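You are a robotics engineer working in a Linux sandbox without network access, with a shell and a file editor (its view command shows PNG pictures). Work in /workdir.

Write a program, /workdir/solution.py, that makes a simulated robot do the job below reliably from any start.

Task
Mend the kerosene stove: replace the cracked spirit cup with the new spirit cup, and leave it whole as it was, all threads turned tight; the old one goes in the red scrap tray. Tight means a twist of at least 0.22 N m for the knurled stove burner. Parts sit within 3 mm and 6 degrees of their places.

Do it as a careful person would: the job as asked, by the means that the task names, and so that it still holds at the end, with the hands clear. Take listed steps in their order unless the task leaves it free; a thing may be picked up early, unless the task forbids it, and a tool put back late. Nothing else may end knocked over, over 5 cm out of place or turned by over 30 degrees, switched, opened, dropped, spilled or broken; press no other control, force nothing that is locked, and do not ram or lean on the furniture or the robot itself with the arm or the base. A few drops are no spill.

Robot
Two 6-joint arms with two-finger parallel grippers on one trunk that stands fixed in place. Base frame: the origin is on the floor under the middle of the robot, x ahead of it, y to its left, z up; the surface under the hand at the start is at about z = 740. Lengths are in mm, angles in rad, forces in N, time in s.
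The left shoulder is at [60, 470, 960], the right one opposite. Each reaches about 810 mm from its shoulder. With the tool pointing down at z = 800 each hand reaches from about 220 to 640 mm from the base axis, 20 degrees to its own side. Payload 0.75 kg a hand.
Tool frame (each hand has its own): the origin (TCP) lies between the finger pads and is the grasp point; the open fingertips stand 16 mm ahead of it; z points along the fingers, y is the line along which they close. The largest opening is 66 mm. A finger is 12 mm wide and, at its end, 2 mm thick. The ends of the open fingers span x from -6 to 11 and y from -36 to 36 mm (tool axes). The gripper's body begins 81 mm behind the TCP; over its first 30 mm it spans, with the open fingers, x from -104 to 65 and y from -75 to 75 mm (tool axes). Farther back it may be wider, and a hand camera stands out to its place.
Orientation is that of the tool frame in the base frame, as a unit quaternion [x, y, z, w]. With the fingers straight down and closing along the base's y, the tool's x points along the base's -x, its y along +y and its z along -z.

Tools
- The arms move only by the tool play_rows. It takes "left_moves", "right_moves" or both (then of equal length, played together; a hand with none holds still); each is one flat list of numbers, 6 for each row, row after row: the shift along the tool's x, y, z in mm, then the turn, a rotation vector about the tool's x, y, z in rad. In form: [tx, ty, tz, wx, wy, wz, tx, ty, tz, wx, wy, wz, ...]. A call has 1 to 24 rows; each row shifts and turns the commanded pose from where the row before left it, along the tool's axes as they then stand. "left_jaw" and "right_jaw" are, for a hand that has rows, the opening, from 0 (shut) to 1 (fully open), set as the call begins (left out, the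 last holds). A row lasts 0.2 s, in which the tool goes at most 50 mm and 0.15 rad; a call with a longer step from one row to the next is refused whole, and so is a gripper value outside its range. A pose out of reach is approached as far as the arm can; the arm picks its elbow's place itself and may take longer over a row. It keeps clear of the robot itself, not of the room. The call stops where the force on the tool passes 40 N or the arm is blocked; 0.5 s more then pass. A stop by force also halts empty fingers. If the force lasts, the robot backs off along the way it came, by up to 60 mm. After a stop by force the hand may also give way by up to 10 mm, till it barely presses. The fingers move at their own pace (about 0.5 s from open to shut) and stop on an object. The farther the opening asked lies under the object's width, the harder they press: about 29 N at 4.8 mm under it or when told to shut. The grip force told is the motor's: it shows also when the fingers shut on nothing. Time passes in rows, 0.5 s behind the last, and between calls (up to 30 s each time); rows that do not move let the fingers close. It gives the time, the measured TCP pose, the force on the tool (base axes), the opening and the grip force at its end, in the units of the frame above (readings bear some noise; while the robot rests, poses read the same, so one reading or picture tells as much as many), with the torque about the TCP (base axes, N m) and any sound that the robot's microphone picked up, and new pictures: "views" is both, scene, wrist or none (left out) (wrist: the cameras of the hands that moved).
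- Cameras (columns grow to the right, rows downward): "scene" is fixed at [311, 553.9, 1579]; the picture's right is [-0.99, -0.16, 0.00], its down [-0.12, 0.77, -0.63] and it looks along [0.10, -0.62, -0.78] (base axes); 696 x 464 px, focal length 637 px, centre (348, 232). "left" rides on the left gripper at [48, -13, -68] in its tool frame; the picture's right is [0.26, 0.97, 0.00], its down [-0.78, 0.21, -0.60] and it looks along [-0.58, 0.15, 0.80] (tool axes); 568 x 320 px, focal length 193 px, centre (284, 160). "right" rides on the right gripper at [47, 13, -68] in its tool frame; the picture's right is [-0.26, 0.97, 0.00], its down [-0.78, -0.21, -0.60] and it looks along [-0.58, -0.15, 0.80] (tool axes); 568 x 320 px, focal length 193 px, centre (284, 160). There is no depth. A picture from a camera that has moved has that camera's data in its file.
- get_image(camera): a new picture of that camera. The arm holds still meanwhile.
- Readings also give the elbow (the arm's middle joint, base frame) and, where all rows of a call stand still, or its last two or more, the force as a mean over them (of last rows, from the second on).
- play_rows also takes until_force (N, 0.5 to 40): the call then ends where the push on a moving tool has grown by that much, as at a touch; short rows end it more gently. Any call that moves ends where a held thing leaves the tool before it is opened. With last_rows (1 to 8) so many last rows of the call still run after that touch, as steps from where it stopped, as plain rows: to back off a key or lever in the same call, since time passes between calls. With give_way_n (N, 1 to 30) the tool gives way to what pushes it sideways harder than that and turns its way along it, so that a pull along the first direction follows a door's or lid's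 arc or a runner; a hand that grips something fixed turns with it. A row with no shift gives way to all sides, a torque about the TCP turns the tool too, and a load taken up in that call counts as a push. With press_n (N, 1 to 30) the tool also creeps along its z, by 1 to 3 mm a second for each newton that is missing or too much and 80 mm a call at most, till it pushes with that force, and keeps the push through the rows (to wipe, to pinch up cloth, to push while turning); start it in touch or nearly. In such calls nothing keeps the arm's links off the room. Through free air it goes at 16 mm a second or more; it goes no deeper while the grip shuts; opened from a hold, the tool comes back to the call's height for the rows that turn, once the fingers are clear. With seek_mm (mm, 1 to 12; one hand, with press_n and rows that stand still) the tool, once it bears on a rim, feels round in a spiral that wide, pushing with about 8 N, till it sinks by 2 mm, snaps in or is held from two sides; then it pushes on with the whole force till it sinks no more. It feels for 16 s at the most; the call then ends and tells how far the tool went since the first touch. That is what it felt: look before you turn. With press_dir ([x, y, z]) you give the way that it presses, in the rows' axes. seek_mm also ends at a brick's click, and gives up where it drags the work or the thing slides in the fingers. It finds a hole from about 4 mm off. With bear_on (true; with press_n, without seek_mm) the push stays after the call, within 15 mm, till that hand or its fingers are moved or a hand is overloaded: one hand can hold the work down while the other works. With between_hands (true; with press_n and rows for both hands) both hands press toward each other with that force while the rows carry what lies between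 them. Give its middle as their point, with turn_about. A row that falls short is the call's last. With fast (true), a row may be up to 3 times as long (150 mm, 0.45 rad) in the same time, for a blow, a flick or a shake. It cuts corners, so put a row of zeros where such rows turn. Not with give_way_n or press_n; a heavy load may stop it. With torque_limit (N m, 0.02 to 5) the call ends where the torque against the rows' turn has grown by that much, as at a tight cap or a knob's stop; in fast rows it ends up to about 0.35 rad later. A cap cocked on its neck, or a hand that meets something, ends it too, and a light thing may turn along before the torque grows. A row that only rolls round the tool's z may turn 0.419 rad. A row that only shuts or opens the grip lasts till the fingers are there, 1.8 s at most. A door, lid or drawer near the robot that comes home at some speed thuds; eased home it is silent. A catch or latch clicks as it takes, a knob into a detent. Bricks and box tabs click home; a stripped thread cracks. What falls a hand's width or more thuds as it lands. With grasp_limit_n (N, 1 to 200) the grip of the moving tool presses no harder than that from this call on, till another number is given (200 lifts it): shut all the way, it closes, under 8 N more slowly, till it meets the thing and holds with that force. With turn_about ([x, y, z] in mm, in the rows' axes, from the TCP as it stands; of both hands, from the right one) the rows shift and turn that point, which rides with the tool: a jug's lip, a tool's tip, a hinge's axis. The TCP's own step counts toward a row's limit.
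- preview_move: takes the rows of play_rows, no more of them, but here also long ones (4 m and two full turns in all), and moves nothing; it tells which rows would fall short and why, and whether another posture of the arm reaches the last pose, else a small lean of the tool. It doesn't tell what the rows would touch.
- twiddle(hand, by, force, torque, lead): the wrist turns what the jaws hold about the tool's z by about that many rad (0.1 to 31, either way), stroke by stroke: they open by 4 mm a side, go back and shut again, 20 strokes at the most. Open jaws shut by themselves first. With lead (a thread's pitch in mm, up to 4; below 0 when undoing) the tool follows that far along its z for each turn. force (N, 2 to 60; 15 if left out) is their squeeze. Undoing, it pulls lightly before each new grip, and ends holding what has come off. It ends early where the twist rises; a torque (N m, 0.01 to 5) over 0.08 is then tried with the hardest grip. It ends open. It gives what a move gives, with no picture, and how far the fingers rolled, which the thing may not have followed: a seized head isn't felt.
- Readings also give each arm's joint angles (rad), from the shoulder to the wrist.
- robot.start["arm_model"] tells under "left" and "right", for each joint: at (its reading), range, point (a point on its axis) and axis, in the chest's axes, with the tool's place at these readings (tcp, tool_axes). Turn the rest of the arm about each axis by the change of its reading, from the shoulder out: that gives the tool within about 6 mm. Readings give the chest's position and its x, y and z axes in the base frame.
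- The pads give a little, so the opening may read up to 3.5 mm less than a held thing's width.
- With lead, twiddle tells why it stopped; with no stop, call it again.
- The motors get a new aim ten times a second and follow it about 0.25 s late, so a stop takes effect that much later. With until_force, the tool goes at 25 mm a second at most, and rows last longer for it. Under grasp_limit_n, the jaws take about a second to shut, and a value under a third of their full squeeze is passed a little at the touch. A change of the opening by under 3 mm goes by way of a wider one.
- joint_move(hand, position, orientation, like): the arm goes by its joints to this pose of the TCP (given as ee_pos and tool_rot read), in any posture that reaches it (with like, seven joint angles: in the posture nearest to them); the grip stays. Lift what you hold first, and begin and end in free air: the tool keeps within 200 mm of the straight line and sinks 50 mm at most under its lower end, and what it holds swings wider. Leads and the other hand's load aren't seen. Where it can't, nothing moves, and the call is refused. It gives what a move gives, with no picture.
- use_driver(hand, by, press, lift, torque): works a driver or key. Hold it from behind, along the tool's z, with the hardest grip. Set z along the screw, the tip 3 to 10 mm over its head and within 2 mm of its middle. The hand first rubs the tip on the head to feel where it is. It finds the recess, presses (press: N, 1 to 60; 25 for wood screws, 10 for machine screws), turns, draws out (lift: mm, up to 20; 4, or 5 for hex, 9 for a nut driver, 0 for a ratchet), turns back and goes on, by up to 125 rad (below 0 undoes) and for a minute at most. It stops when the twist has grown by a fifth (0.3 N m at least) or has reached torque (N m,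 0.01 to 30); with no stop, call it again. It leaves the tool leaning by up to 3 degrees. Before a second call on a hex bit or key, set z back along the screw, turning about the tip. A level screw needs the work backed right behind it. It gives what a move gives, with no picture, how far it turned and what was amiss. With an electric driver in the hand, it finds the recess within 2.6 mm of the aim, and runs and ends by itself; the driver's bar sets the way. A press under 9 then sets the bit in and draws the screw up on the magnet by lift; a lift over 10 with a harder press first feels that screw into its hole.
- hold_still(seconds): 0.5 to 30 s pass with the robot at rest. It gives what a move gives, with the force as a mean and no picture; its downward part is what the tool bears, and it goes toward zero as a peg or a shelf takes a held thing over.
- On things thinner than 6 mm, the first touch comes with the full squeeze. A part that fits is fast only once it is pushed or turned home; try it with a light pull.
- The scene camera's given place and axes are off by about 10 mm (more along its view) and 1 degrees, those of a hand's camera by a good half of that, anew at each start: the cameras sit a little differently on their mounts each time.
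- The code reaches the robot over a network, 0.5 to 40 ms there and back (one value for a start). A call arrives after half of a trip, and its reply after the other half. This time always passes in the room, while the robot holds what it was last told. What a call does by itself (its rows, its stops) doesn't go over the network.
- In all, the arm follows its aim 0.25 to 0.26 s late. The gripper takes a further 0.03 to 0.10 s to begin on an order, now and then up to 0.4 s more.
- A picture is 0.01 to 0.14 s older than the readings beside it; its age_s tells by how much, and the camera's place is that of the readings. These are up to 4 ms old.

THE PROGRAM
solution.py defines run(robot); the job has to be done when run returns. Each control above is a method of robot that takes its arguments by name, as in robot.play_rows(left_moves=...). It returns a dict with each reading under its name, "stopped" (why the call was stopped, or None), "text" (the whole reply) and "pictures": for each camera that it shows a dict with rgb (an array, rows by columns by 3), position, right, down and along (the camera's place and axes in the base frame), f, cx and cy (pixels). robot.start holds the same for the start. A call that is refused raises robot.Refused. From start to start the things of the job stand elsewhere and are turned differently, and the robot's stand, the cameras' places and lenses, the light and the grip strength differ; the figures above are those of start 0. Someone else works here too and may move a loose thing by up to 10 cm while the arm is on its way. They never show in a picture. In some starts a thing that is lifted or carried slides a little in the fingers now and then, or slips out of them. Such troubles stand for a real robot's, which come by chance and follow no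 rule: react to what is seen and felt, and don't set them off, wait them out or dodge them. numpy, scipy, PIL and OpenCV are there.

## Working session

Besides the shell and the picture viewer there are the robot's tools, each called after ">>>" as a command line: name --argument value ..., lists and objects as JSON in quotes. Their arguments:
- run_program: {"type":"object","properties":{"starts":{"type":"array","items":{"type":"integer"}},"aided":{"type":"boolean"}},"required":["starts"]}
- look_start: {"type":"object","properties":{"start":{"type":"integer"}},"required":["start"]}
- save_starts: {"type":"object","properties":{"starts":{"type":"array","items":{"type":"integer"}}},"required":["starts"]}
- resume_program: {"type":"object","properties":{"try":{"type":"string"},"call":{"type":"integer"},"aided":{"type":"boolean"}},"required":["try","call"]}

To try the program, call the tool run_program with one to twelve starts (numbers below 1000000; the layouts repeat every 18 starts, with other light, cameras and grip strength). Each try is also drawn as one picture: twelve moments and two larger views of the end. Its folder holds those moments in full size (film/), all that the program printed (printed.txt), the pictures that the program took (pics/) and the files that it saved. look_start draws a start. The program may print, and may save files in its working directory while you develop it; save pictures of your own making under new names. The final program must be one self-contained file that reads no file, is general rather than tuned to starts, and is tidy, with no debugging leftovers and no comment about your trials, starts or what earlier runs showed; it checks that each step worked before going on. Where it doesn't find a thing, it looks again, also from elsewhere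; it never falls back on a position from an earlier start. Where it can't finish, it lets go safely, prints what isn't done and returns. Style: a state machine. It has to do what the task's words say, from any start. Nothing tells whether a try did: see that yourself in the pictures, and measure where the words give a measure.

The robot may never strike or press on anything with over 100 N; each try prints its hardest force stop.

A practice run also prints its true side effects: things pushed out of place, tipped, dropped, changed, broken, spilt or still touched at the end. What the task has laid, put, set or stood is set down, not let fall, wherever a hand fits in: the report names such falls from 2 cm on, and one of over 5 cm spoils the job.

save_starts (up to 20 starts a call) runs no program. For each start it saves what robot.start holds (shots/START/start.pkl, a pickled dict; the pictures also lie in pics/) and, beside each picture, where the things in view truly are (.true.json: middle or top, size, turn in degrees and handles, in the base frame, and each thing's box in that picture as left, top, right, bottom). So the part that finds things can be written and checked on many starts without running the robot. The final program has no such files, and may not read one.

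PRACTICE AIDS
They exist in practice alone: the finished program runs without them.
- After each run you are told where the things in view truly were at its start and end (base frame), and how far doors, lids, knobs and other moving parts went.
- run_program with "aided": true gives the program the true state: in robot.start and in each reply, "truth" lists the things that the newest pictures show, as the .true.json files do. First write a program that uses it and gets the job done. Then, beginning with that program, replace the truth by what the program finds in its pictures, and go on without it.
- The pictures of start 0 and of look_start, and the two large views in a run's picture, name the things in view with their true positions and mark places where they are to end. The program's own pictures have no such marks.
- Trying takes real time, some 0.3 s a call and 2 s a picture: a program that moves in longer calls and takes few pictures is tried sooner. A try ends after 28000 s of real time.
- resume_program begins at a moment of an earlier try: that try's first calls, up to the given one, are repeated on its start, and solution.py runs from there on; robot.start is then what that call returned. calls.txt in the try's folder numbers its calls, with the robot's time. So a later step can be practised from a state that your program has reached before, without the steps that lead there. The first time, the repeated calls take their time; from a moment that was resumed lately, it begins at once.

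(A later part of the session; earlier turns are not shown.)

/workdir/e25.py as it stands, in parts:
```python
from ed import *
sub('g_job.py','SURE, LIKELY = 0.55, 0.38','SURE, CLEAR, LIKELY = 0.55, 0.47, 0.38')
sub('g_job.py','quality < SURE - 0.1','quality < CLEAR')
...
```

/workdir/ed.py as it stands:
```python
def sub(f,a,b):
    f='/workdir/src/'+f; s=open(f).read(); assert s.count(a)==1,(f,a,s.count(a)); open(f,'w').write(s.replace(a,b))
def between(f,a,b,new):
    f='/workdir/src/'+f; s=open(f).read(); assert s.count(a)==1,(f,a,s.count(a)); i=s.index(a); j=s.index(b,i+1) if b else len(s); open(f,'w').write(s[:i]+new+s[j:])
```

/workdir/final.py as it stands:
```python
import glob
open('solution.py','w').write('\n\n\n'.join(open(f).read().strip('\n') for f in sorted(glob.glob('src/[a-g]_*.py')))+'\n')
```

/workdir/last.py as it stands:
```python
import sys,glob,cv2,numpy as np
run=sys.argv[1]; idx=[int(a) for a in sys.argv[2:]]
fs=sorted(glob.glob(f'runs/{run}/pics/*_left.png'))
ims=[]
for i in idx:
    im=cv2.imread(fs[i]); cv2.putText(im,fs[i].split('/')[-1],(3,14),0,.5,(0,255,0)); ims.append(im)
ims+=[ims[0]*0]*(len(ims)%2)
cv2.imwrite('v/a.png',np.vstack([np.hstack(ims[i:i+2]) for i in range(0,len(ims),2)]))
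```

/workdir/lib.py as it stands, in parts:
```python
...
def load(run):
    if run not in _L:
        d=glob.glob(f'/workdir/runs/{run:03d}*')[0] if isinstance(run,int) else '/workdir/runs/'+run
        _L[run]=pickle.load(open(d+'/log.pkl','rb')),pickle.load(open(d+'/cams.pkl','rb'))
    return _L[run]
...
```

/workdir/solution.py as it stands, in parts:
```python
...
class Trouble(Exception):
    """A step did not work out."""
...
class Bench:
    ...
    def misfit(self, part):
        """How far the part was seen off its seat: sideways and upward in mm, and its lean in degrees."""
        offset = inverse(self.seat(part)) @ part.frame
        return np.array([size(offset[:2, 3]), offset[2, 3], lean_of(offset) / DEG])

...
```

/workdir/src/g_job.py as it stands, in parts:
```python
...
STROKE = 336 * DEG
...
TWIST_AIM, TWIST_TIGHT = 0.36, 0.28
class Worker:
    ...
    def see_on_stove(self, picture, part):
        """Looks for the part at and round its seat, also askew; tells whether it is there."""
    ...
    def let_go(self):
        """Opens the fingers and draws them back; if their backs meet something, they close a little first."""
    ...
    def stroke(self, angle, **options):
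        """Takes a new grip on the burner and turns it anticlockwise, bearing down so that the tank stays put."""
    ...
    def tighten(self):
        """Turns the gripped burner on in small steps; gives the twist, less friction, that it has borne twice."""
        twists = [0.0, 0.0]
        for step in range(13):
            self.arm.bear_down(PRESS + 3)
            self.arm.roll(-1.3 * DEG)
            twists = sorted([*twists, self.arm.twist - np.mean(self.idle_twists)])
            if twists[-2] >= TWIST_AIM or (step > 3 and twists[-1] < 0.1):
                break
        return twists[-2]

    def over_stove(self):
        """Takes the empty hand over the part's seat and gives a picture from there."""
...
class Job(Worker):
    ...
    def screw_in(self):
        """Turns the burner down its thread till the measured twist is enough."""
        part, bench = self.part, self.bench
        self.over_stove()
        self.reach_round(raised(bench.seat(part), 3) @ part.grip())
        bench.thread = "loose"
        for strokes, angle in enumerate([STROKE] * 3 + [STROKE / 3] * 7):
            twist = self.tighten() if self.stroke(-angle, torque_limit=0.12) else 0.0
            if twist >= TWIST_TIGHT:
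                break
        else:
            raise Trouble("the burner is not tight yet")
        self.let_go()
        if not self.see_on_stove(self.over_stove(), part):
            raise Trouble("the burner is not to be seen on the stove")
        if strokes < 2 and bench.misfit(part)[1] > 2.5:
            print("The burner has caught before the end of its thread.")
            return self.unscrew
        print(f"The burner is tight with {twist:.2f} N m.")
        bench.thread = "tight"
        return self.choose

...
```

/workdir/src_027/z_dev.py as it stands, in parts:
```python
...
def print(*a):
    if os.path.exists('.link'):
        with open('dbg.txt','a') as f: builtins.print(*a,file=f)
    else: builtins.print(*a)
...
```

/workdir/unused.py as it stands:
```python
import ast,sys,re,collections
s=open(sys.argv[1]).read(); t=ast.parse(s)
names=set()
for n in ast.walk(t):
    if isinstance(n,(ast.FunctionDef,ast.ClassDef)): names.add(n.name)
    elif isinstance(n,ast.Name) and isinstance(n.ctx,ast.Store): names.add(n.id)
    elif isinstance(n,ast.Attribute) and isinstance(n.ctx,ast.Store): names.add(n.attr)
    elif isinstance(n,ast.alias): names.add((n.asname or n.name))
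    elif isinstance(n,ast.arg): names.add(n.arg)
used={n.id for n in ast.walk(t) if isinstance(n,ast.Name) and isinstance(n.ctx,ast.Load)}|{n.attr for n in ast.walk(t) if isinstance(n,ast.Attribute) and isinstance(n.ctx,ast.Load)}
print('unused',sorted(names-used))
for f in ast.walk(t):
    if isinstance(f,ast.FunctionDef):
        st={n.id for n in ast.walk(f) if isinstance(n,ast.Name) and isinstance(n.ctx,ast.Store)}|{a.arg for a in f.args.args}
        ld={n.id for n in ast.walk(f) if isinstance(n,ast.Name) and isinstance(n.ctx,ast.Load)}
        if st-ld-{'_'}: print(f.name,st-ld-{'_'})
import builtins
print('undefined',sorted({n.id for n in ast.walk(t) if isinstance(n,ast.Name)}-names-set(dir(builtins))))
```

View /workdir/runs/030_start303/film.png

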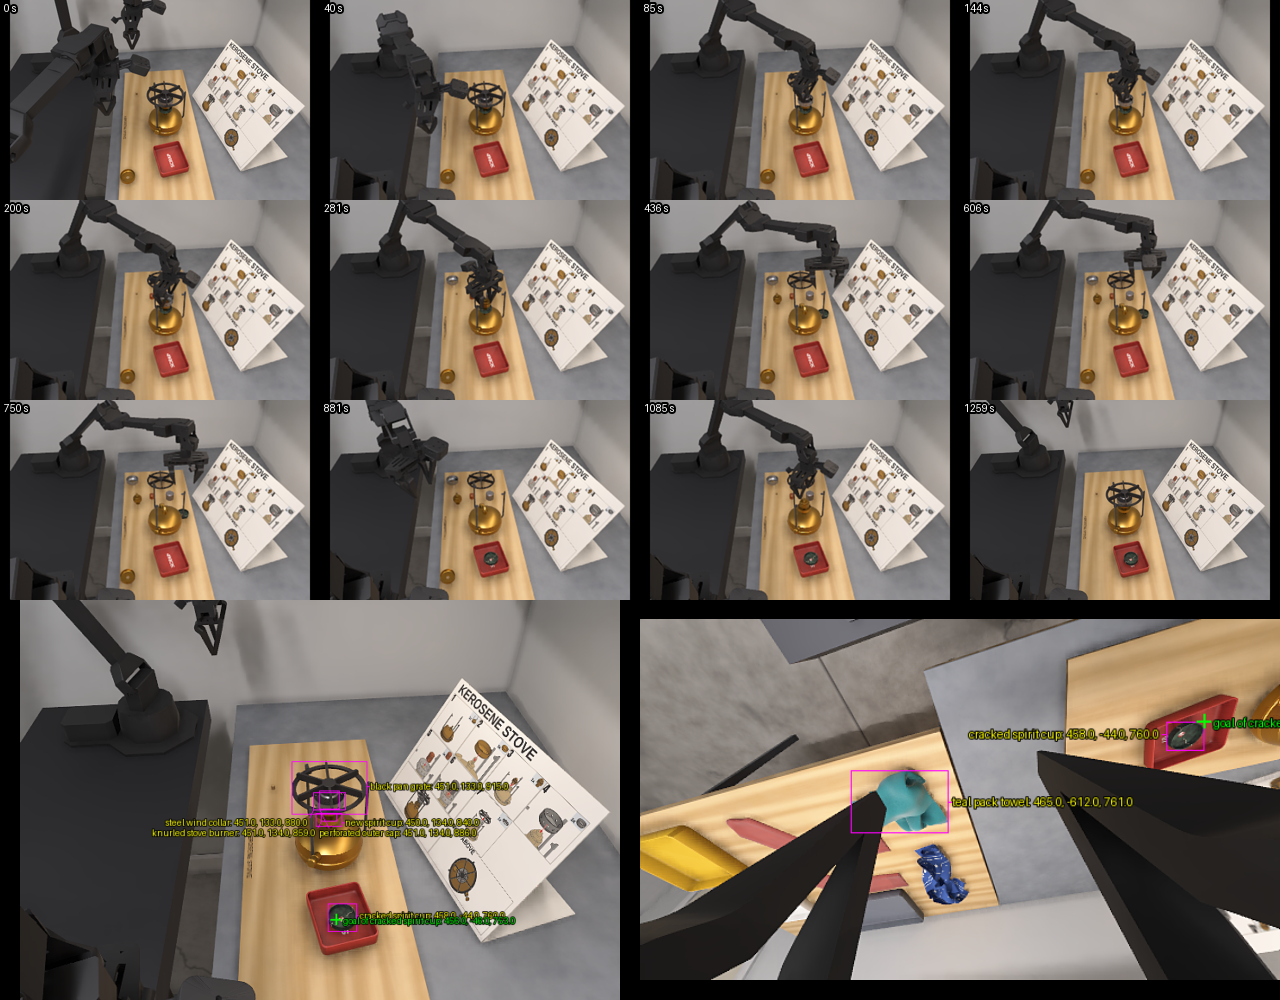

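```bash
cd /workdir && cat > t21.py <<'EOF'
import glob,pickle,numpy as np,re
for d in sorted(glob.glob('runs/02[5679]*')+glob.glob('runs/030*')):
    log=pickle.load(open(d+'/log.pkl','rb'))
    for l in open(d+'/dbg.txt'):
        if l.strip().startswith('tighten'):
            n=int(l.split()[1]); m=n
            while not log[m].get('stopped'): m-=1
            rows=[e for e in log[m+1:n+1] if len(e['args']['left_moves'])==18 and abs(e['args']['left_moves'][2])<1e-9]
            idle=np.mean([float(x) for x in re.findall(r'\[(.*?)\]',l)[-1].split()])
            print(d[5:],'g%.0f'%rows[0]['left_finger_force'],'F%.0f-%.0f'%(rows[0]['left_mean force'][2],rows[-1]['left_mean force'][2]),'dz%.1f'%(rows[-1]['left_ee_pos'][2]-rows[0]['left_ee_pos'][2]),'idle%.2f'%idle,' '.join('%2.0f'%(100*e['left_torque'][2]) for e in rows))
EOF
python3 t21.py
```

```text
025_start100 g28 F19-19 dz-0.2 idle0.06 24 34 30 35 42 46
025_start101 g26 F19-18 dz-2.4 idle0.09 25 30 29 28 25 23 26 32 32 38 40 46 47
025_start102 g33 F20-19 dz-0.5 idle0.07 19 27 28 29 32 35 40 39 48 52
025_start103 g33 F21-20 dz-0.2 idle0.09 23 29 34 35 38 33 39 53 47
025_start104 g33 F19-19 dz-0.1 idle0.08 26 28 28 36 39 42 48 48
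025_start105 g33 F19-21 dz-2.0 idle0.09 27 29 31 31 35 36 40 43 47 47
025_start106 g33 F20-17 dz-1.0 idle0.07 18 26 30 39 34 38 40 39 40 53 42 34 38
025_start107 g33 F20-19 dz-0.6 idle0.08 18 25 27 30 36 40 43 46 47
025_start108 g33 F19-20 dz-0.2 idle0.08 15 34 40 44 42 51
025_start109 g33 F17-20 dz-0.2 idle0.08 22 22 21 26 32 30 40 46 46
025_start110 g33 F14-19 dz-0.7 idle0.08 20 26 28 33 31 36 39 37 44 46
025_start111 g33 F19-19 dz-1.4 idle0.08 25 26 28 27 36 41 42 42 44 41 42 33 29
026_start110 g33 F21-19 dz-0.1 idle0.07 22 28 26 33 37 40 46 45
026_start112 g33 F19-19 dz-0.6 idle0.09 25 28 28 32 39 40 45 46 46
026_start113 g32 F20-20 dz-0.1 idle0.07 24 32 37 37 41 43 51
026_start114 g33 F22-20 dz-0.1 idle0.08 21 24 27 29 30 33 37 44 47
026_start115 g27 F19-17 dz-1.3 idle0.06 21 25 26 30 31 31 34 37 35 39 42 38 48
026_start116 g32 F16-17 dz-0.2 idle0.09 19 27 30 30 36 34 30 43 46 51
026_start117 g32 F19-18 dz-2.0 idle0.07 23 29 29 30 31 33 25 29 30 36 37 41 45
026_start118 g31 F17-16 dz-0.2 idle0.07 27 27 29 33 39 37 46 50
026_start119 g33 F18-16 dz-2.6 idle0.08 23 30 34 29 30 23 24 26 32 34 39 44 46
026_start120 g33 F20-21 dz-1.3 idle0.07 25 27 28 30 31 36 36 44 43 42 47
026_start121 g33 F22-21 dz-0.8 idle0.08 18 35 38 42 41 49 46
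026_start122 g33 F22-19 dz-1.2 idle0.09 26 28 31 31 37 40 38 46 44 48
027_start201 g33 F21-17 dz-2.7 idle0.08 26 21 31 32 35 43 42 44 43 38 37 26 29
027_start202 g33 F23-20 dz-0.2 idle0.09 23 31 40 37 42 50 45
027_start203 g28 F18-16 dz-2.1 idle0.07 16 21 22 25 29 31 29 26 21 31  9 35 42
027_start203 g28 F20-17 dz-0.5 idle0.08 24 31 34 36 37 43 52 53
027_start204 g26 F22-18 dz-2.2 idle0.07 13 27 23 31 35 41 46 37 40 41 37 35 37
027_start205 g33 F19-19 dz-3.2 idle0.06 22 25 33 28 31 27 30 23 20 24 25 32 35
027_start205 g33 F21-21 dz-1.0 idle0.07 20 38 40 44 53
027_start206 g28 F18-17 dz-1.2 idle0.09 17 28 21 33 34 36 36 38 42 43 46 49
027_start207 g31 F19-19 dz-0.4 idle0.07 26 35 37 36 39 47 44
027_start208 g33 F17-19 dz-0.2 idle0.07 17 28 25 32 34 37 38 44 50
027_start209 g32 F18-18 dz-0.1 idle0.08 30 30 32 35 39 42 47 51
027_start210 g31 F22-20 dz-0.6 idle0.07 28 32 37 40 40 44 47
029_start300 g33 F19-17 dz-2.7 idle0.08 20 10 17 25 19 27 25 29 26 33 25 42 43
029_start301 g32 F16-18 dz0.0 idle0.07 26 31 32 32 42 44 47
029_start303 g32 F23-18 dz-3.3 idle0.07 12 26 26 30 29 30 34 32 29 21 30 35 33
029_start303 g31 F19-19 dz-0.7 idle0.08 15 44 39 52
029_start305 g33 F21-17 dz-2.0 idle0.09 22 23 32 33 34 37 41 31 31 26 24 31 35
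029_start306 g33 F16-18 dz-0.2 idle0.07 28 31 28 33 39 45 33 48
029_start311 g32 F19-16 dz-1.7 idle0.06 15 20 23 26 28 28 35 29 37 36 34 41 38
030_start303 g33 F22-18 dz-2.8 idle0.08 22 27 26 30 27 22 17 24 29 29 34 38 41
```

```bash
cd /workdir && cat > e.py <<'EOF'
from ed import *
sub('g_job.py','for step in range(13):','for step in range(16):')
between('g_job.py','        for strokes, angle in enumerate(','        bench.thread = "tight"\n        return','''        tight = {}
        for number, angle in enumerate([STROKE] * 3 + [STROKE / 3] * 8):
            twist = self.tighten() if self.stroke(-angle, torque_limit=0.12) else 0.0
            if twist >= TWIST_TIGHT:
                tight[number] = twist
            if twist >= TWIST_AIM or len(tight) == 2:
                break
        if not tight:
            raise Trouble("the burner is not tight yet")
        self.let_go()
        if not self.see_on_stove(self.over_stove(), part):
            raise Trouble("the burner is not to be seen on the stove")
        if min(tight) < 2 and bench.misfit(part)[1] > 2.5:
            print("The burner has caught before the end of its thread.")
            return self.unscrew
        print(f"The burner is tight with {max(tight.values()):.2f} N m.")
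''')
EOF
python3 e.py && python3 final.py && awk 'length>120{print FNR": "length": "$0}' solution.py; python3 unused.py solution.py; python3 -c "import solution; print('ok')"; wc -l solution.py; sed -n '/def screw_in/,/def recover/p' solution.py
```

```text
unused ['_', 'run']
undefined ['trouble']
ok
1800 solution.py
    def screw_in(self):
        """Turns the burner down its thread till the measured twist is enough."""
        part, bench = self.part, self.bench
        self.over_stove()
        self.reach_round(raised(bench.seat(part), 3) @ part.grip())
        bench.thread = "loose"
        tight = {}
        for number, angle in enumerate([STROKE] * 3 + [STROKE / 3] * 8):
            twist = self.tighten() if self.stroke(-angle, torque_limit=0.12) else 0.0
            if twist >= TWIST_TIGHT:
                tight[number] = twist
            if twist >= TWIST_AIM or len(tight) == 2:
                break
        if not tight:
            raise Trouble("the burner is not tight yet")
        self.let_go()
        if not self.see_on_stove(self.over_stove(), part):
            raise Trouble("the burner is not to be seen on the stove")
        if min(tight) < 2 and bench.misfit(part)[1] > 2.5:
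            print("The burner has caught before the end of its thread.")
            return self.unscrew
        print(f"The burner is tight with {max(tight.values()):.2f} N m.")
        bench.thread = "tight"
        return self.choose

    def recover(self):
```

>>> run_program --starts '[312,313,314,315,316,317,318,319,320,321,322,323]'

```text
start 312: the program ran to its end; ended at 874 s after 594 calls; force stops 0; side effects: none; picture: runs/031_start312/film.png
truly, at the start (base frame, mm): new spirit cup middle [321.0, -3.0, 756.0], turned -9.0 degrees; steel wind collar middle [454.0, 80.0, 880.0], turned -90.0 degrees; perforated outer cap middle [454.0, 80.0, 886.0], turned -90.0 degrees; black pan grate middle [454.0, 80.0, 915.0], turned -90.0 degrees; knurled stove burner middle [454.0, 80.0, 859.0], turned -90.0 degrees; cracked spirit cup middle [454.0, 80.0, 840.0], turned -90.0 degrees; kero scrap top [457.0, -90.0, 753.0], turned 95.0 degrees; red scrap tray middle [457.0, -90.0, 763.0], turned 95.0 degrees; brass stove tank middle [458.0, 68.0, 833.0], turned -90.0 degrees; kerosene stove board middle [429.0, 80.0, 750.0], turned -90.0 degrees; kerosene stove leaflet middle [734.0, 88.0, 873.0], turned -100.0 degrees
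truly, at the end (base frame, mm): new spirit cup middle [453.0, 82.0, 840.0], turned 32.0 degrees; steel wind collar middle [453.0, 82.0, 880.0], turned -90.0 degrees; perforated outer cap middle [453.0, 83.0, 886.0], turned -87.0 degrees; black pan grate middle [454.0, 82.0, 915.0], turned -89.0 degrees; knurled stove burner middle [453.0, 82.0, 859.0], turned 4.0 degrees; cracked spirit cup middle [461.0, -88.0, 760.0], turned -61.0 degrees; kero scrap top [457.0, -90.0, 753.0], turned 95.0 degrees
Trouble in fit: stopped in row 9 (left hand): the held thing left the tool; the commanded pose is now the measured one
The burner is tight with 0.40 N m.
The stove is mended and the cracked cup lies in the tray.

start 313: the program ran to its end; ended at 768 s after 500 calls; force stops 0; side effects: none; picture: runs/031_start313/film.png
truly, at the start (base frame, mm): new spirit cup middle [398.0, -14.0, 756.0], turned -115.0 degrees; steel wind collar middle [454.0, 130.0, 880.0], turned -90.0 degrees; perforated outer cap middle [454.0, 130.0, 886.0], turned -90.0 degrees; black pan grate middle [454.0, 130.0, 915.0], turned -90.0 degrees; knurled stove burner middle [454.0, 130.0, 859.0], turned -90.0 degrees; cracked spirit cup middle [454.0, 130.0, 840.0], turned -90.0 degrees; kero scrap top [494.0, -60.0, 753.0], turned -90.0 degrees; red scrap tray middle [494.0, -60.0, 763.0], turned -90.0 degrees; brass stove tank middle [458.0, 118.0, 833.0], turned -90.0 degrees; kerosene stove board middle [429.0, 130.0, 750.0], turned -90.0 degrees
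truly, at the end (base frame, mm): new spirit cup middle [453.0, 132.0, 840.0], turned 44.0 degrees; steel wind collar middle [453.0, 133.0, 880.0], turned -89.0 degrees; perforated outer cap middle [453.0, 133.0, 886.0], turned -88.0 degrees; black pan grate middle [453.0, 134.0, 915.0], turned -90.0 degrees; knurled stove burner middle [453.0, 133.0, 859.0], turned 146.0 degrees; cracked spirit cup middle [493.0, -61.0, 760.0], turned -28.0 degrees; kero scrap top [494.0, -60.0, 753.0], turned -90.0 degrees; teal pack towel middle [465.0, -612.0, 761.0], its own corners [[561.0, -531.0, 741.0], [536.0, -605.0, 741.0], [425.0, -714.0, 758.0], [482.0, -541.0, 747.0]], 22% lying open
The burner is tight with 0.41 N m.
The stove is mended and the cracked cup lies in the tray.

start 314: the program ran to its end; ended at 678 s after 460 calls; force stops 0; side effects: none; picture: runs/031_start314/film.png
truly, at the start (base frame, mm): new spirit cup middle [375.0, 24.0, 756.0], turned -53.0 degrees; steel wind collar middle [454.0, 230.0, 880.0], turned -90.0 degrees; perforated outer cap middle [454.0, 230.0, 886.0], turned -90.0 degrees; black pan grate middle [454.0, 230.0, 915.0], turned -90.0 degrees; knurled stove burner middle [454.0, 230.0, 859.0], turned -90.0 degrees; cracked spirit cup middle [454.0, 230.0, 840.0], turned -90.0 degrees; kero scrap top [494.0, 40.0, 753.0], turned -90.0 degrees; red scrap tray middle [494.0, 40.0, 763.0], turned -90.0 degrees; brass stove tank middle [459.0, 218.0, 833.0], turned -90.0 degrees; kerosene stove board middle [429.0, 230.0, 750.0], turned -90.0 degrees
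truly, at the end (base frame, mm): new spirit cup middle [449.0, 232.0, 840.0], turned -56.0 degrees; steel wind collar middle [449.0, 232.0, 880.0], turned -91.0 degrees; perforated outer cap middle [449.0, 232.0, 886.0], turned -90.0 degrees; black pan grate middle [449.0, 233.0, 915.0], turned -91.0 degrees; knurled stove burner middle [449.0, 232.0, 859.0], turned 151.0 degrees; cracked spirit cup middle [492.0, 44.0, 760.0], turned -88.0 degrees; kero scrap top [494.0, 40.0, 753.0], turned -90.0 degrees; teal pack towel middle [465.0, -512.0, 761.0], its own corners [[561.0, -431.0, 741.0], [536.0, -505.0, 741.0], [425.0, -614.0, 758.0], [482.0, -441.0, 747.0]], 22% lying open; brass stove tank middle [453.0, 220.0, 833.0], turned -91.0 degrees; kerosene stove board middle [429.0, 230.0, 750.0], turned -90.0 degrees
The burner is tight with 0.44 N m.
The stove is mended and the cracked cup lies in the tray.

start 315: the program ran to its end; ended at 772 s after 515 calls; force stops 0; side effects: none; picture: runs/031_start315/film.png
truly, at the start (base frame, mm): new spirit cup middle [354.0, -60.0, 756.0], turned -117.0 degrees; steel wind collar middle [454.0, 130.0, 880.0], turned -90.0 degrees; perforated outer cap middle [454.0, 130.0, 886.0], turned -90.0 degrees; black pan grate middle [454.0, 130.0, 915.0], turned -90.0 degrees; knurled stove burner middle [454.0, 130.0, 859.0], turned -90.0 degrees; cracked spirit cup middle [454.0, 130.0, 840.0], turned -90.0 degrees; kero scrap top [494.0, -60.0, 753.0], turned -90.0 degrees; brass stove tank middle [459.0, 118.0, 833.0], turned -90.0 degrees; kerosene stove board middle [429.0, 130.0, 750.0], turned -90.0 degrees; red scrap tray middle [494.0, -60.0, 763.0], turned -90.0 degrees
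truly, at the end (base frame, mm): new spirit cup middle [451.0, 131.0, 840.0], turned -58.0 degrees; steel wind collar middle [452.0, 131.0, 880.0], turned -87.0 degrees; perforated outer cap middle [452.0, 131.0, 886.0], turned -78.0 degrees; black pan grate middle [451.0, 130.0, 915.0], turned -90.0 degrees; knurled stove burner middle [451.0, 131.0, 859.0], turned 160.0 degrees; cracked spirit cup middle [502.0, -58.0, 760.0], turned 128.0 degrees; kero scrap top [494.0, -60.0, 753.0], turned -90.0 degrees; teal pack towel middle [465.0, -612.0, 761.0], its own corners [[561.0, -531.0, 741.0], [536.0, -605.0, 741.0], [425.0, -714.0, 758.0], [482.0, -541.0, 747.0]], 22% lying open
The burner is tight with 0.41 N m.
The stove is mended and the cracked cup lies in the tray.

start 316: the program ran to its end; ended at 776 s after 489 calls; force stops 0; side effects: none; picture: runs/031_start316/film.png
truly, at the start (base frame, mm): new spirit cup middle [292.0, -91.0, 756.0], turned 157.0 degrees; steel wind collar middle [404.0, 130.0, 880.0], turned -90.0 degrees; perforated outer cap middle [404.0, 130.0, 886.0], turned -90.0 degrees; black pan grate middle [404.0, 130.0, 915.0], turned -90.0 degrees; knurled stove burner middle [404.0, 130.0, 859.0], turned -90.0 degrees; cracked spirit cup middle [404.0, 130.0, 840.0], turned -90.0 degrees; kero scrap top [444.0, -60.0, 753.0], turned -90.0 degrees; red scrap tray middle [444.0, -60.0, 763.0], turned -90.0 degrees; brass stove tank middle [409.0, 118.0, 833.0], turned -90.0 degrees; kerosene stove board middle [379.0, 130.0, 750.0], turned -90.0 degrees
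truly, at the end (base frame, mm): new spirit cup middle [395.0, 140.0, 840.0], turned 168.0 degrees; steel wind collar middle [395.0, 141.0, 880.0], turned -84.0 degrees; perforated outer cap middle [394.0, 141.0, 886.0], turned -84.0 degrees; black pan grate middle [395.0, 141.0, 915.0], turned -88.0 degrees; knurled stove burner middle [395.0, 141.0, 859.0], turned 151.0 degrees; cracked spirit cup middle [446.0, -61.0, 760.0], turned -54.0 degrees; kero scrap top [444.0, -65.0, 753.0], turned -90.0 degrees; teal pack towel middle [415.0, -612.0, 761.0], its own corners [[511.0, -531.0, 741.0], [486.0, -605.0, 741.0], [375.0, -714.0, 758.0], [432.0, -541.0, 747.0]], 22% lying open; brass stove tank middle [400.0, 129.0, 833.0], turned -88.0 degrees
Trouble in take_off: the burner has slipped
The burner is tight with 0.37 N m.
The stove is mended and the cracked cup lies in the tray.

start 317: the program ran to its end; ended at 677 s after 455 calls; force stops 0; side effects: none; picture: runs/031_start317/film.png
truly, at the start (base frame, mm): new spirit cup middle [288.0, 68.0, 756.0], turned 170.0 degrees; steel wind collar middle [404.0, 130.0, 880.0], turned -90.0 degrees; perforated outer cap middle [404.0, 130.0, 886.0], turned -90.0 degrees; black pan grate middle [404.0, 130.0, 915.0], turned -90.0 degrees; knurled stove burner middle [404.0, 130.0, 859.0], turned -90.0 degrees; cracked spirit cup middle [404.0, 130.0, 840.0], turned -90.0 degrees; kero scrap top [345.0, -94.0, 753.0], turned -99.0 degrees; red scrap tray middle [345.0, -94.0, 763.0], turned -99.0 degrees; brass stove tank middle [409.0, 118.0, 833.0], turned -90.0 degrees; kerosene stove board middle [379.0, 130.0, 750.0], turned -90.0 degrees
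truly, at the end (base frame, mm): new spirit cup middle [402.0, 135.0, 840.0], turned -52.0 degrees; steel wind collar middle [401.0, 134.0, 880.0], turned -90.0 degrees; perforated outer cap middle [401.0, 134.0, 886.0], turned -91.0 degrees; black pan grate middle [402.0, 135.0, 915.0], turned -91.0 degrees; knurled stove burner middle [401.0, 135.0, 859.0], turned 158.0 degrees; cracked spirit cup middle [345.0, -87.0, 760.0], turned 78.0 degrees; kero scrap top [345.0, -93.0, 753.0], turned -99.0 degrees; teal pack towel middle [415.0, -612.0, 761.0], its own corners [[511.0, -531.0, 741.0], [486.0, -605.0, 741.0], [375.0, -714.0, 758.0], [432.0, -541.0, 747.0]], 22% lying open; brass stove tank middle [405.0, 123.0, 833.0], turned -91.0 degrees
The burner is tight with 0.40 N m.
The stove is mended and the cracked cup lies in the tray.

start 318: the program ran to its end; ended at 756 s after 493 calls; force stops 0; side effects: none; picture: runs/031_start318/film.png
truly, at the start (base frame, mm): new spirit cup middle [288.0, -96.0, 756.0], turned 47.0 degrees; steel wind collar middle [404.0, 30.0, 880.0], turned -90.0 degrees; perforated outer cap middle [404.0, 30.0, 886.0], turned -90.0 degrees; black pan grate middle [404.0, 30.0, 915.0], turned -90.0 degrees; knurled stove burner middle [404.0, 30.0, 859.0], turned -90.0 degrees; cracked spirit cup middle [404.0, 30.0, 840.0], turned -90.0 degrees; kero scrap top [444.0, -160.0, 753.0], turned -90.0 degrees; brass stove tank middle [409.0, 18.0, 833.0], turned -90.0 degrees; red scrap tray middle [444.0, -160.0, 763.0], turned -90.0 degrees; kerosene stove board middle [379.0, 30.0, 750.0], turned -90.0 degrees; kerosene stove leaflet middle [685.0, 2.0, 873.0], turned -94.0 degrees
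truly, at the end (base frame, mm): new spirit cup middle [402.0, 33.0, 840.0], turned 116.0 degrees; steel wind collar middle [402.0, 33.0, 880.0], turned -87.0 degrees; perforated outer cap middle [402.0, 34.0, 886.0], turned -86.0 degrees; black pan grate middle [403.0, 34.0, 915.0], turned -90.0 degrees; cracked spirit cup middle [447.0, -157.0, 760.0], turned -59.0 degrees; kero scrap top [444.0, -160.0, 753.0], turned -90.0 degrees; red scrap tray middle [444.0, -160.0, 763.0], turned -90.0 degrees
The burner is tight with 0.37 N m.
The stove is mended and the cracked cup lies in the tray.

start 319: the program ran to its end; ended at 682 s after 455 calls; force stops 0; side effects: none; picture: runs/031_start319/film.png
truly, at the start (base frame, mm): new spirit cup middle [331.0, 31.0, 756.0], turned -168.0 degrees; steel wind collar middle [404.0, 230.0, 880.0], turned -90.0 degrees; perforated outer cap middle [404.0, 230.0, 886.0], turned -90.0 degrees; black pan grate middle [404.0, 230.0, 915.0], turned -90.0 degrees; knurled stove burner middle [404.0, 230.0, 859.0], turned -90.0 degrees; cracked spirit cup middle [404.0, 230.0, 840.0], turned -90.0 degrees; kero scrap top [444.0, 40.0, 753.0], turned -90.0 degrees; brass stove tank middle [409.0, 218.0, 833.0], turned -90.0 degrees; red scrap tray middle [444.0, 40.0, 763.0], turned -90.0 degrees; kerosene stove board middle [379.0, 230.0, 750.0], turned -90.0 degrees; kerosene stove leaflet middle [656.0, 238.0, 873.0], turned -90.0 degrees
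truly, at the end (base frame, mm): new spirit cup middle [400.0, 233.0, 840.0], turned -169.0 degrees; steel wind collar middle [401.0, 232.0, 880.0], turned -87.0 degrees; perforated outer cap middle [400.0, 232.0, 886.0], turned -78.0 degrees; black pan grate middle [402.0, 233.0, 915.0], turned -90.0 degrees; cracked spirit cup middle [449.0, 39.0, 760.0], turned -59.0 degrees; kero scrap top [444.0, 40.0, 753.0], turned -90.0 degrees; teal pack towel middle [415.0, -512.0, 761.0], its own corners [[511.0, -431.0, 741.0], [486.0, -505.0, 741.0], [375.0, -614.0, 758.0], [432.0, -441.0, 747.0]], 22% lying open; brass stove tank middle [405.0, 220.0, 833.0], turned -90.0 degrees; kerosene stove board middle [379.0, 230.0, 750.0], turned -90.0 degrees
The burner is tight with 0.40 N m.
The stove is mended and the cracked cup lies in the tray.

start 320: the program ran to its end; ended at 750 s after 505 calls; force stops 0; side effects: none; picture: runs/031_start320/film.png
truly, at the start (base frame, mm): new spirit cup middle [340.0, -136.0, 756.0], turned 95.0 degrees; steel wind collar middle [404.0, 80.0, 880.0], turned -90.0 degrees; perforated outer cap middle [404.0, 80.0, 886.0], turned -90.0 degrees; black pan grate middle [404.0, 80.0, 915.0], turned -90.0 degrees; knurled stove burner middle [404.0, 80.0, 859.0], turned -90.0 degrees; cracked spirit cup middle [404.0, 80.0, 840.0], turned -90.0 degrees; kero scrap top [444.0, -110.0, 753.0], turned -90.0 degrees; brass stove tank middle [408.0, 68.0, 833.0], turned -90.0 degrees; red scrap tray middle [444.0, -110.0, 763.0], turned -90.0 degrees; kerosene stove board middle [379.0, 80.0, 750.0], turned -90.0 degrees; kerosene stove leaflet middle [681.0, 17.0, 873.0], turned -85.0 degrees
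truly, at the end (base frame, mm): new spirit cup middle [401.0, 83.0, 840.0], turned -105.0 degrees; steel wind collar middle [402.0, 83.0, 880.0], turned -87.0 degrees; perforated outer cap middle [402.0, 83.0, 886.0], turned -88.0 degrees; black pan grate middle [401.0, 83.0, 915.0], turned -89.0 degrees; knurled stove burner middle [402.0, 83.0, 859.0], turned 157.0 degrees; cracked spirit cup middle [448.0, -109.0, 760.0], turned -59.0 degrees; kero scrap top [444.0, -110.0, 753.0], turned -90.0 degrees; teal pack towel middle [415.0, -662.0, 761.0], its own corners [[512.0, -581.0, 741.0], [486.0, -655.0, 741.0], [375.0, -764.0, 758.0], [432.0, -591.0, 747.0]], 22% lying open
The burner is tight with 0.36 N m.
Trouble in fit: something keeps the left hand from its place
The stove is mended and the cracked cup lies in the tray.

start 321: the program ran to its end; ended at 737 s after 488 calls; force stops 0; side effects: none; picture: runs/031_start321/film.png
truly, at the start (base frame, mm): new spirit cup middle [307.0, -100.0, 756.0], turned 3.0 degrees; steel wind collar middle [454.0, 130.0, 880.0], turned -90.0 degrees; perforated outer cap middle [454.0, 130.0, 886.0], turned -90.0 degrees; black pan grate middle [454.0, 130.0, 915.0], turned -90.0 degrees; knurled stove burner middle [454.0, 130.0, 859.0], turned -90.0 degrees; cracked spirit cup middle [454.0, 130.0, 840.0], turned -90.0 degrees; kero scrap top [456.0, -46.0, 753.0], turned 101.0 degrees; red scrap tray middle [456.0, -46.0, 763.0], turned 101.0 degrees; brass stove tank middle [459.0, 118.0, 833.0], turned -90.0 degrees; kerosene stove board middle [429.0, 130.0, 750.0], turned -90.0 degrees
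truly, at the end (base frame, mm): new spirit cup middle [452.0, 132.0, 840.0], turned 63.0 degrees; steel wind collar middle [452.0, 131.0, 880.0], turned -89.0 degrees; perforated outer cap middle [452.0, 131.0, 886.0], turned -90.0 degrees; black pan grate middle [452.0, 133.0, 915.0], turned -90.0 degrees; knurled stove burner middle [452.0, 132.0, 859.0], turned 157.0 degrees; cracked spirit cup middle [458.0, -45.0, 760.0], turned -44.0 degrees; kero scrap top [456.0, -46.0, 753.0], turned 101.0 degrees; teal pack towel middle [465.0, -612.0, 761.0], its own corners [[561.0, -531.0, 741.0], [536.0, -605.0, 741.0], [425.0, -714.0, 758.0], [482.0, -541.0, 747.0]], 22% lying open
The burner is tight with 0.42 N m.
The stove is mended and the cracked cup lies in the tray.

start 322: the program ran to its end; ended at 720 s after 470 calls; force stops 0; side effects: none; picture: runs/031_start322/film.png
truly, at the start (base frame, mm): new spirit cup middle [366.0, -41.0, 756.0], turned -177.0 degrees; steel wind collar middle [454.0, 180.0, 880.0], turned -90.0 degrees; perforated outer cap middle [454.0, 180.0, 886.0], turned -90.0 degrees; black pan grate middle [454.0, 180.0, 915.0], turned -90.0 degrees; knurled stove burner middle [454.0, 180.0, 859.0], turned -90.0 degrees; cracked spirit cup middle [454.0, 180.0, 840.0], turned -90.0 degrees; kero scrap top [494.0, -10.0, 753.0], turned -90.0 degrees; brass stove tank middle [459.0, 168.0, 833.0], turned -90.0 degrees; kerosene stove board middle [429.0, 180.0, 750.0], turned -90.0 degrees; red scrap tray middle [494.0, -10.0, 763.0], turned -90.0 degrees
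truly, at the end (base frame, mm): new spirit cup middle [451.0, 184.0, 840.0], turned -177.0 degrees; steel wind collar middle [451.0, 183.0, 880.0], turned -87.0 degrees; perforated outer cap middle [451.0, 183.0, 886.0], turned -89.0 degrees; black pan grate middle [452.0, 181.0, 915.0], turned -90.0 degrees; knurled stove burner middle [451.0, 183.0, 859.0], turned 156.0 degrees; cracked spirit cup middle [500.0, -5.0, 760.0], turned 152.0 degrees; kero scrap top [494.0, -10.0, 753.0], turned -90.0 degrees; teal pack towel middle [465.0, -562.0, 761.0], its own corners [[561.0, -481.0, 741.0], [536.0, -555.0, 741.0], [425.0, -664.0, 758.0], [482.0, -491.0, 747.0]], 22% lying open; brass stove tank middle [455.0, 171.0, 833.0], turned -90.0 degrees
The burner is tight with 0.36 N m.
The stove is mended and the cracked cup lies in the tray.

start 323: the program ran to its end; ended at 754 s after 509 calls; force stops 0; side effects: none; picture: runs/031_start323/film.png
truly, at the start (base frame, mm): new spirit cup middle [333.0, 118.0, 756.0], turned 62.0 degrees; steel wind collar middle [454.0, 130.0, 880.0], turned -90.0 degrees; perforated outer cap middle [454.0, 130.0, 886.0], turned -90.0 degrees; black pan grate middle [454.0, 130.0, 915.0], turned -90.0 degrees; knurled stove burner middle [454.0, 130.0, 859.0], turned -90.0 degrees; cracked spirit cup middle [454.0, 130.0, 840.0], turned -90.0 degrees; kero scrap top [443.0, -46.0, 753.0], turned -109.0 degrees; brass stove tank middle [458.0, 118.0, 833.0], turned -90.0 degrees; kerosene stove board middle [429.0, 130.0, 750.0], turned -90.0 degrees; red scrap tray middle [443.0, -46.0, 763.0], turned -109.0 degrees; kerosene stove leaflet middle [720.0, 100.0, 873.0], turned -85.0 degrees
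truly, at the end (base frame, mm): new spirit cup middle [450.0, 135.0, 840.0], turned 171.0 degrees; steel wind collar middle [450.0, 135.0, 880.0], turned -89.0 degrees; perforated outer cap middle [449.0, 135.0, 886.0], turned -88.0 degrees; black pan grate middle [450.0, 134.0, 915.0], turned -90.0 degrees; knurled stove burner middle [450.0, 134.0, 859.0], turned 160.0 degrees; cracked spirit cup middle [448.0, -43.0, 760.0], turned -74.0 degrees; kero scrap top [443.0, -46.0, 753.0], turned -109.0 degrees; teal pack towel middle [465.0, -612.0, 761.0], its own corners [[561.0, -531.0, 741.0], [536.0, -605.0, 741.0], [425.0, -714.0, 758.0], [482.0, -541.0, 747.0]], 22% lying open
The burner is tight with 0.36 N m.
The stove is mended and the cracked cup lies in the tray.
```

```bash
cd /workdir && cp solution.py solution_031.py && cat > caps.py <<'EOF'
import sys,glob,cv2,numpy as np
ims=[]
for d in sorted(glob.glob(f'runs/{sys.argv[1]}*')):
    best=None
    for f in sorted(glob.glob(d+'/pics/*_left.png'))[::-1][:25]:
        im=cv2.imread(f); c=im[70:150,240:330].astype(float)+8
        m=(np.log(c[...,2]/c[...,1])>.38)&(np.log(c[...,1]/c[...,0])>.22)&(np.log(c[...,1]/c[...,0])<.75)&(c[...,2]>110)
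        if m.sum()>300: best=f; break
    t=cv2.resize(im[20:190,200:370],None,fx=1.5,fy=1.5); cv2.putText(t,d[-3:]+' '+f[-12:-9],(3,14),0,.5,(0,255,0)); ims.append(t)
cv2.imwrite('v/a.png',np.vstack([np.hstack(ims[i:i+4]) for i in range(0,len(ims),4)]))
EOF
python3 caps.py 031
```

```text
(no output)
```

View /workdir/v/a.png

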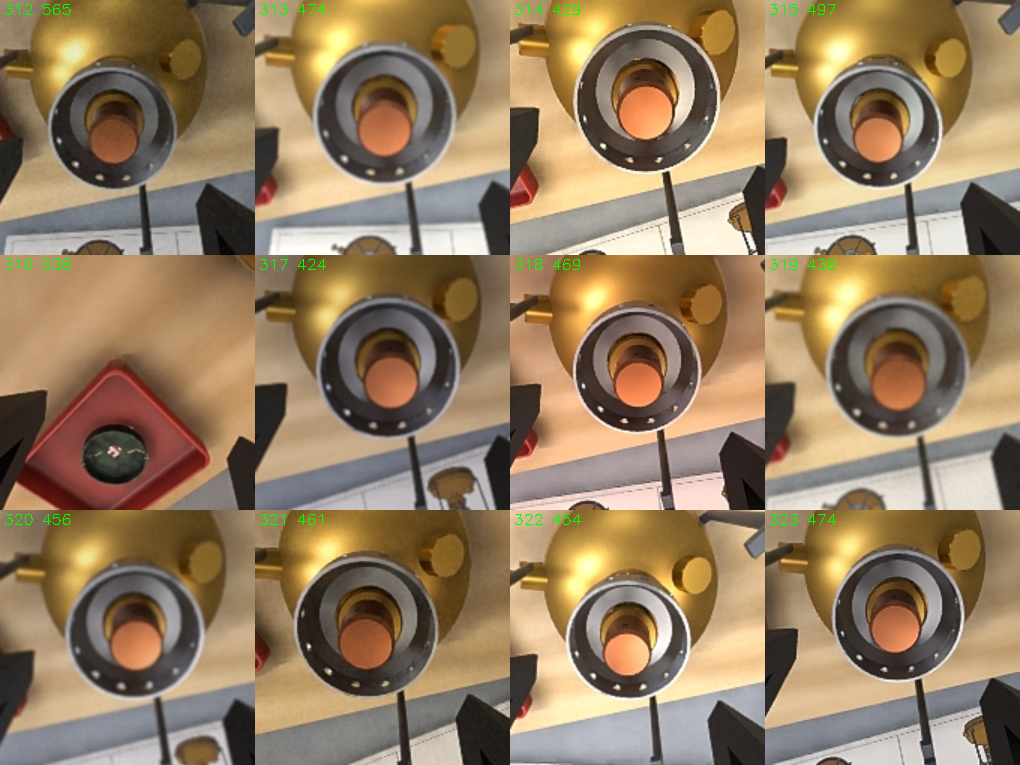

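```bash
cd /workdir && python3 last.py 031_start316 -11 -8 && sed -i 's/\[::-1\]\[:25\]/[::-1][10:35]/' caps.py
```

```text
(no output)
```

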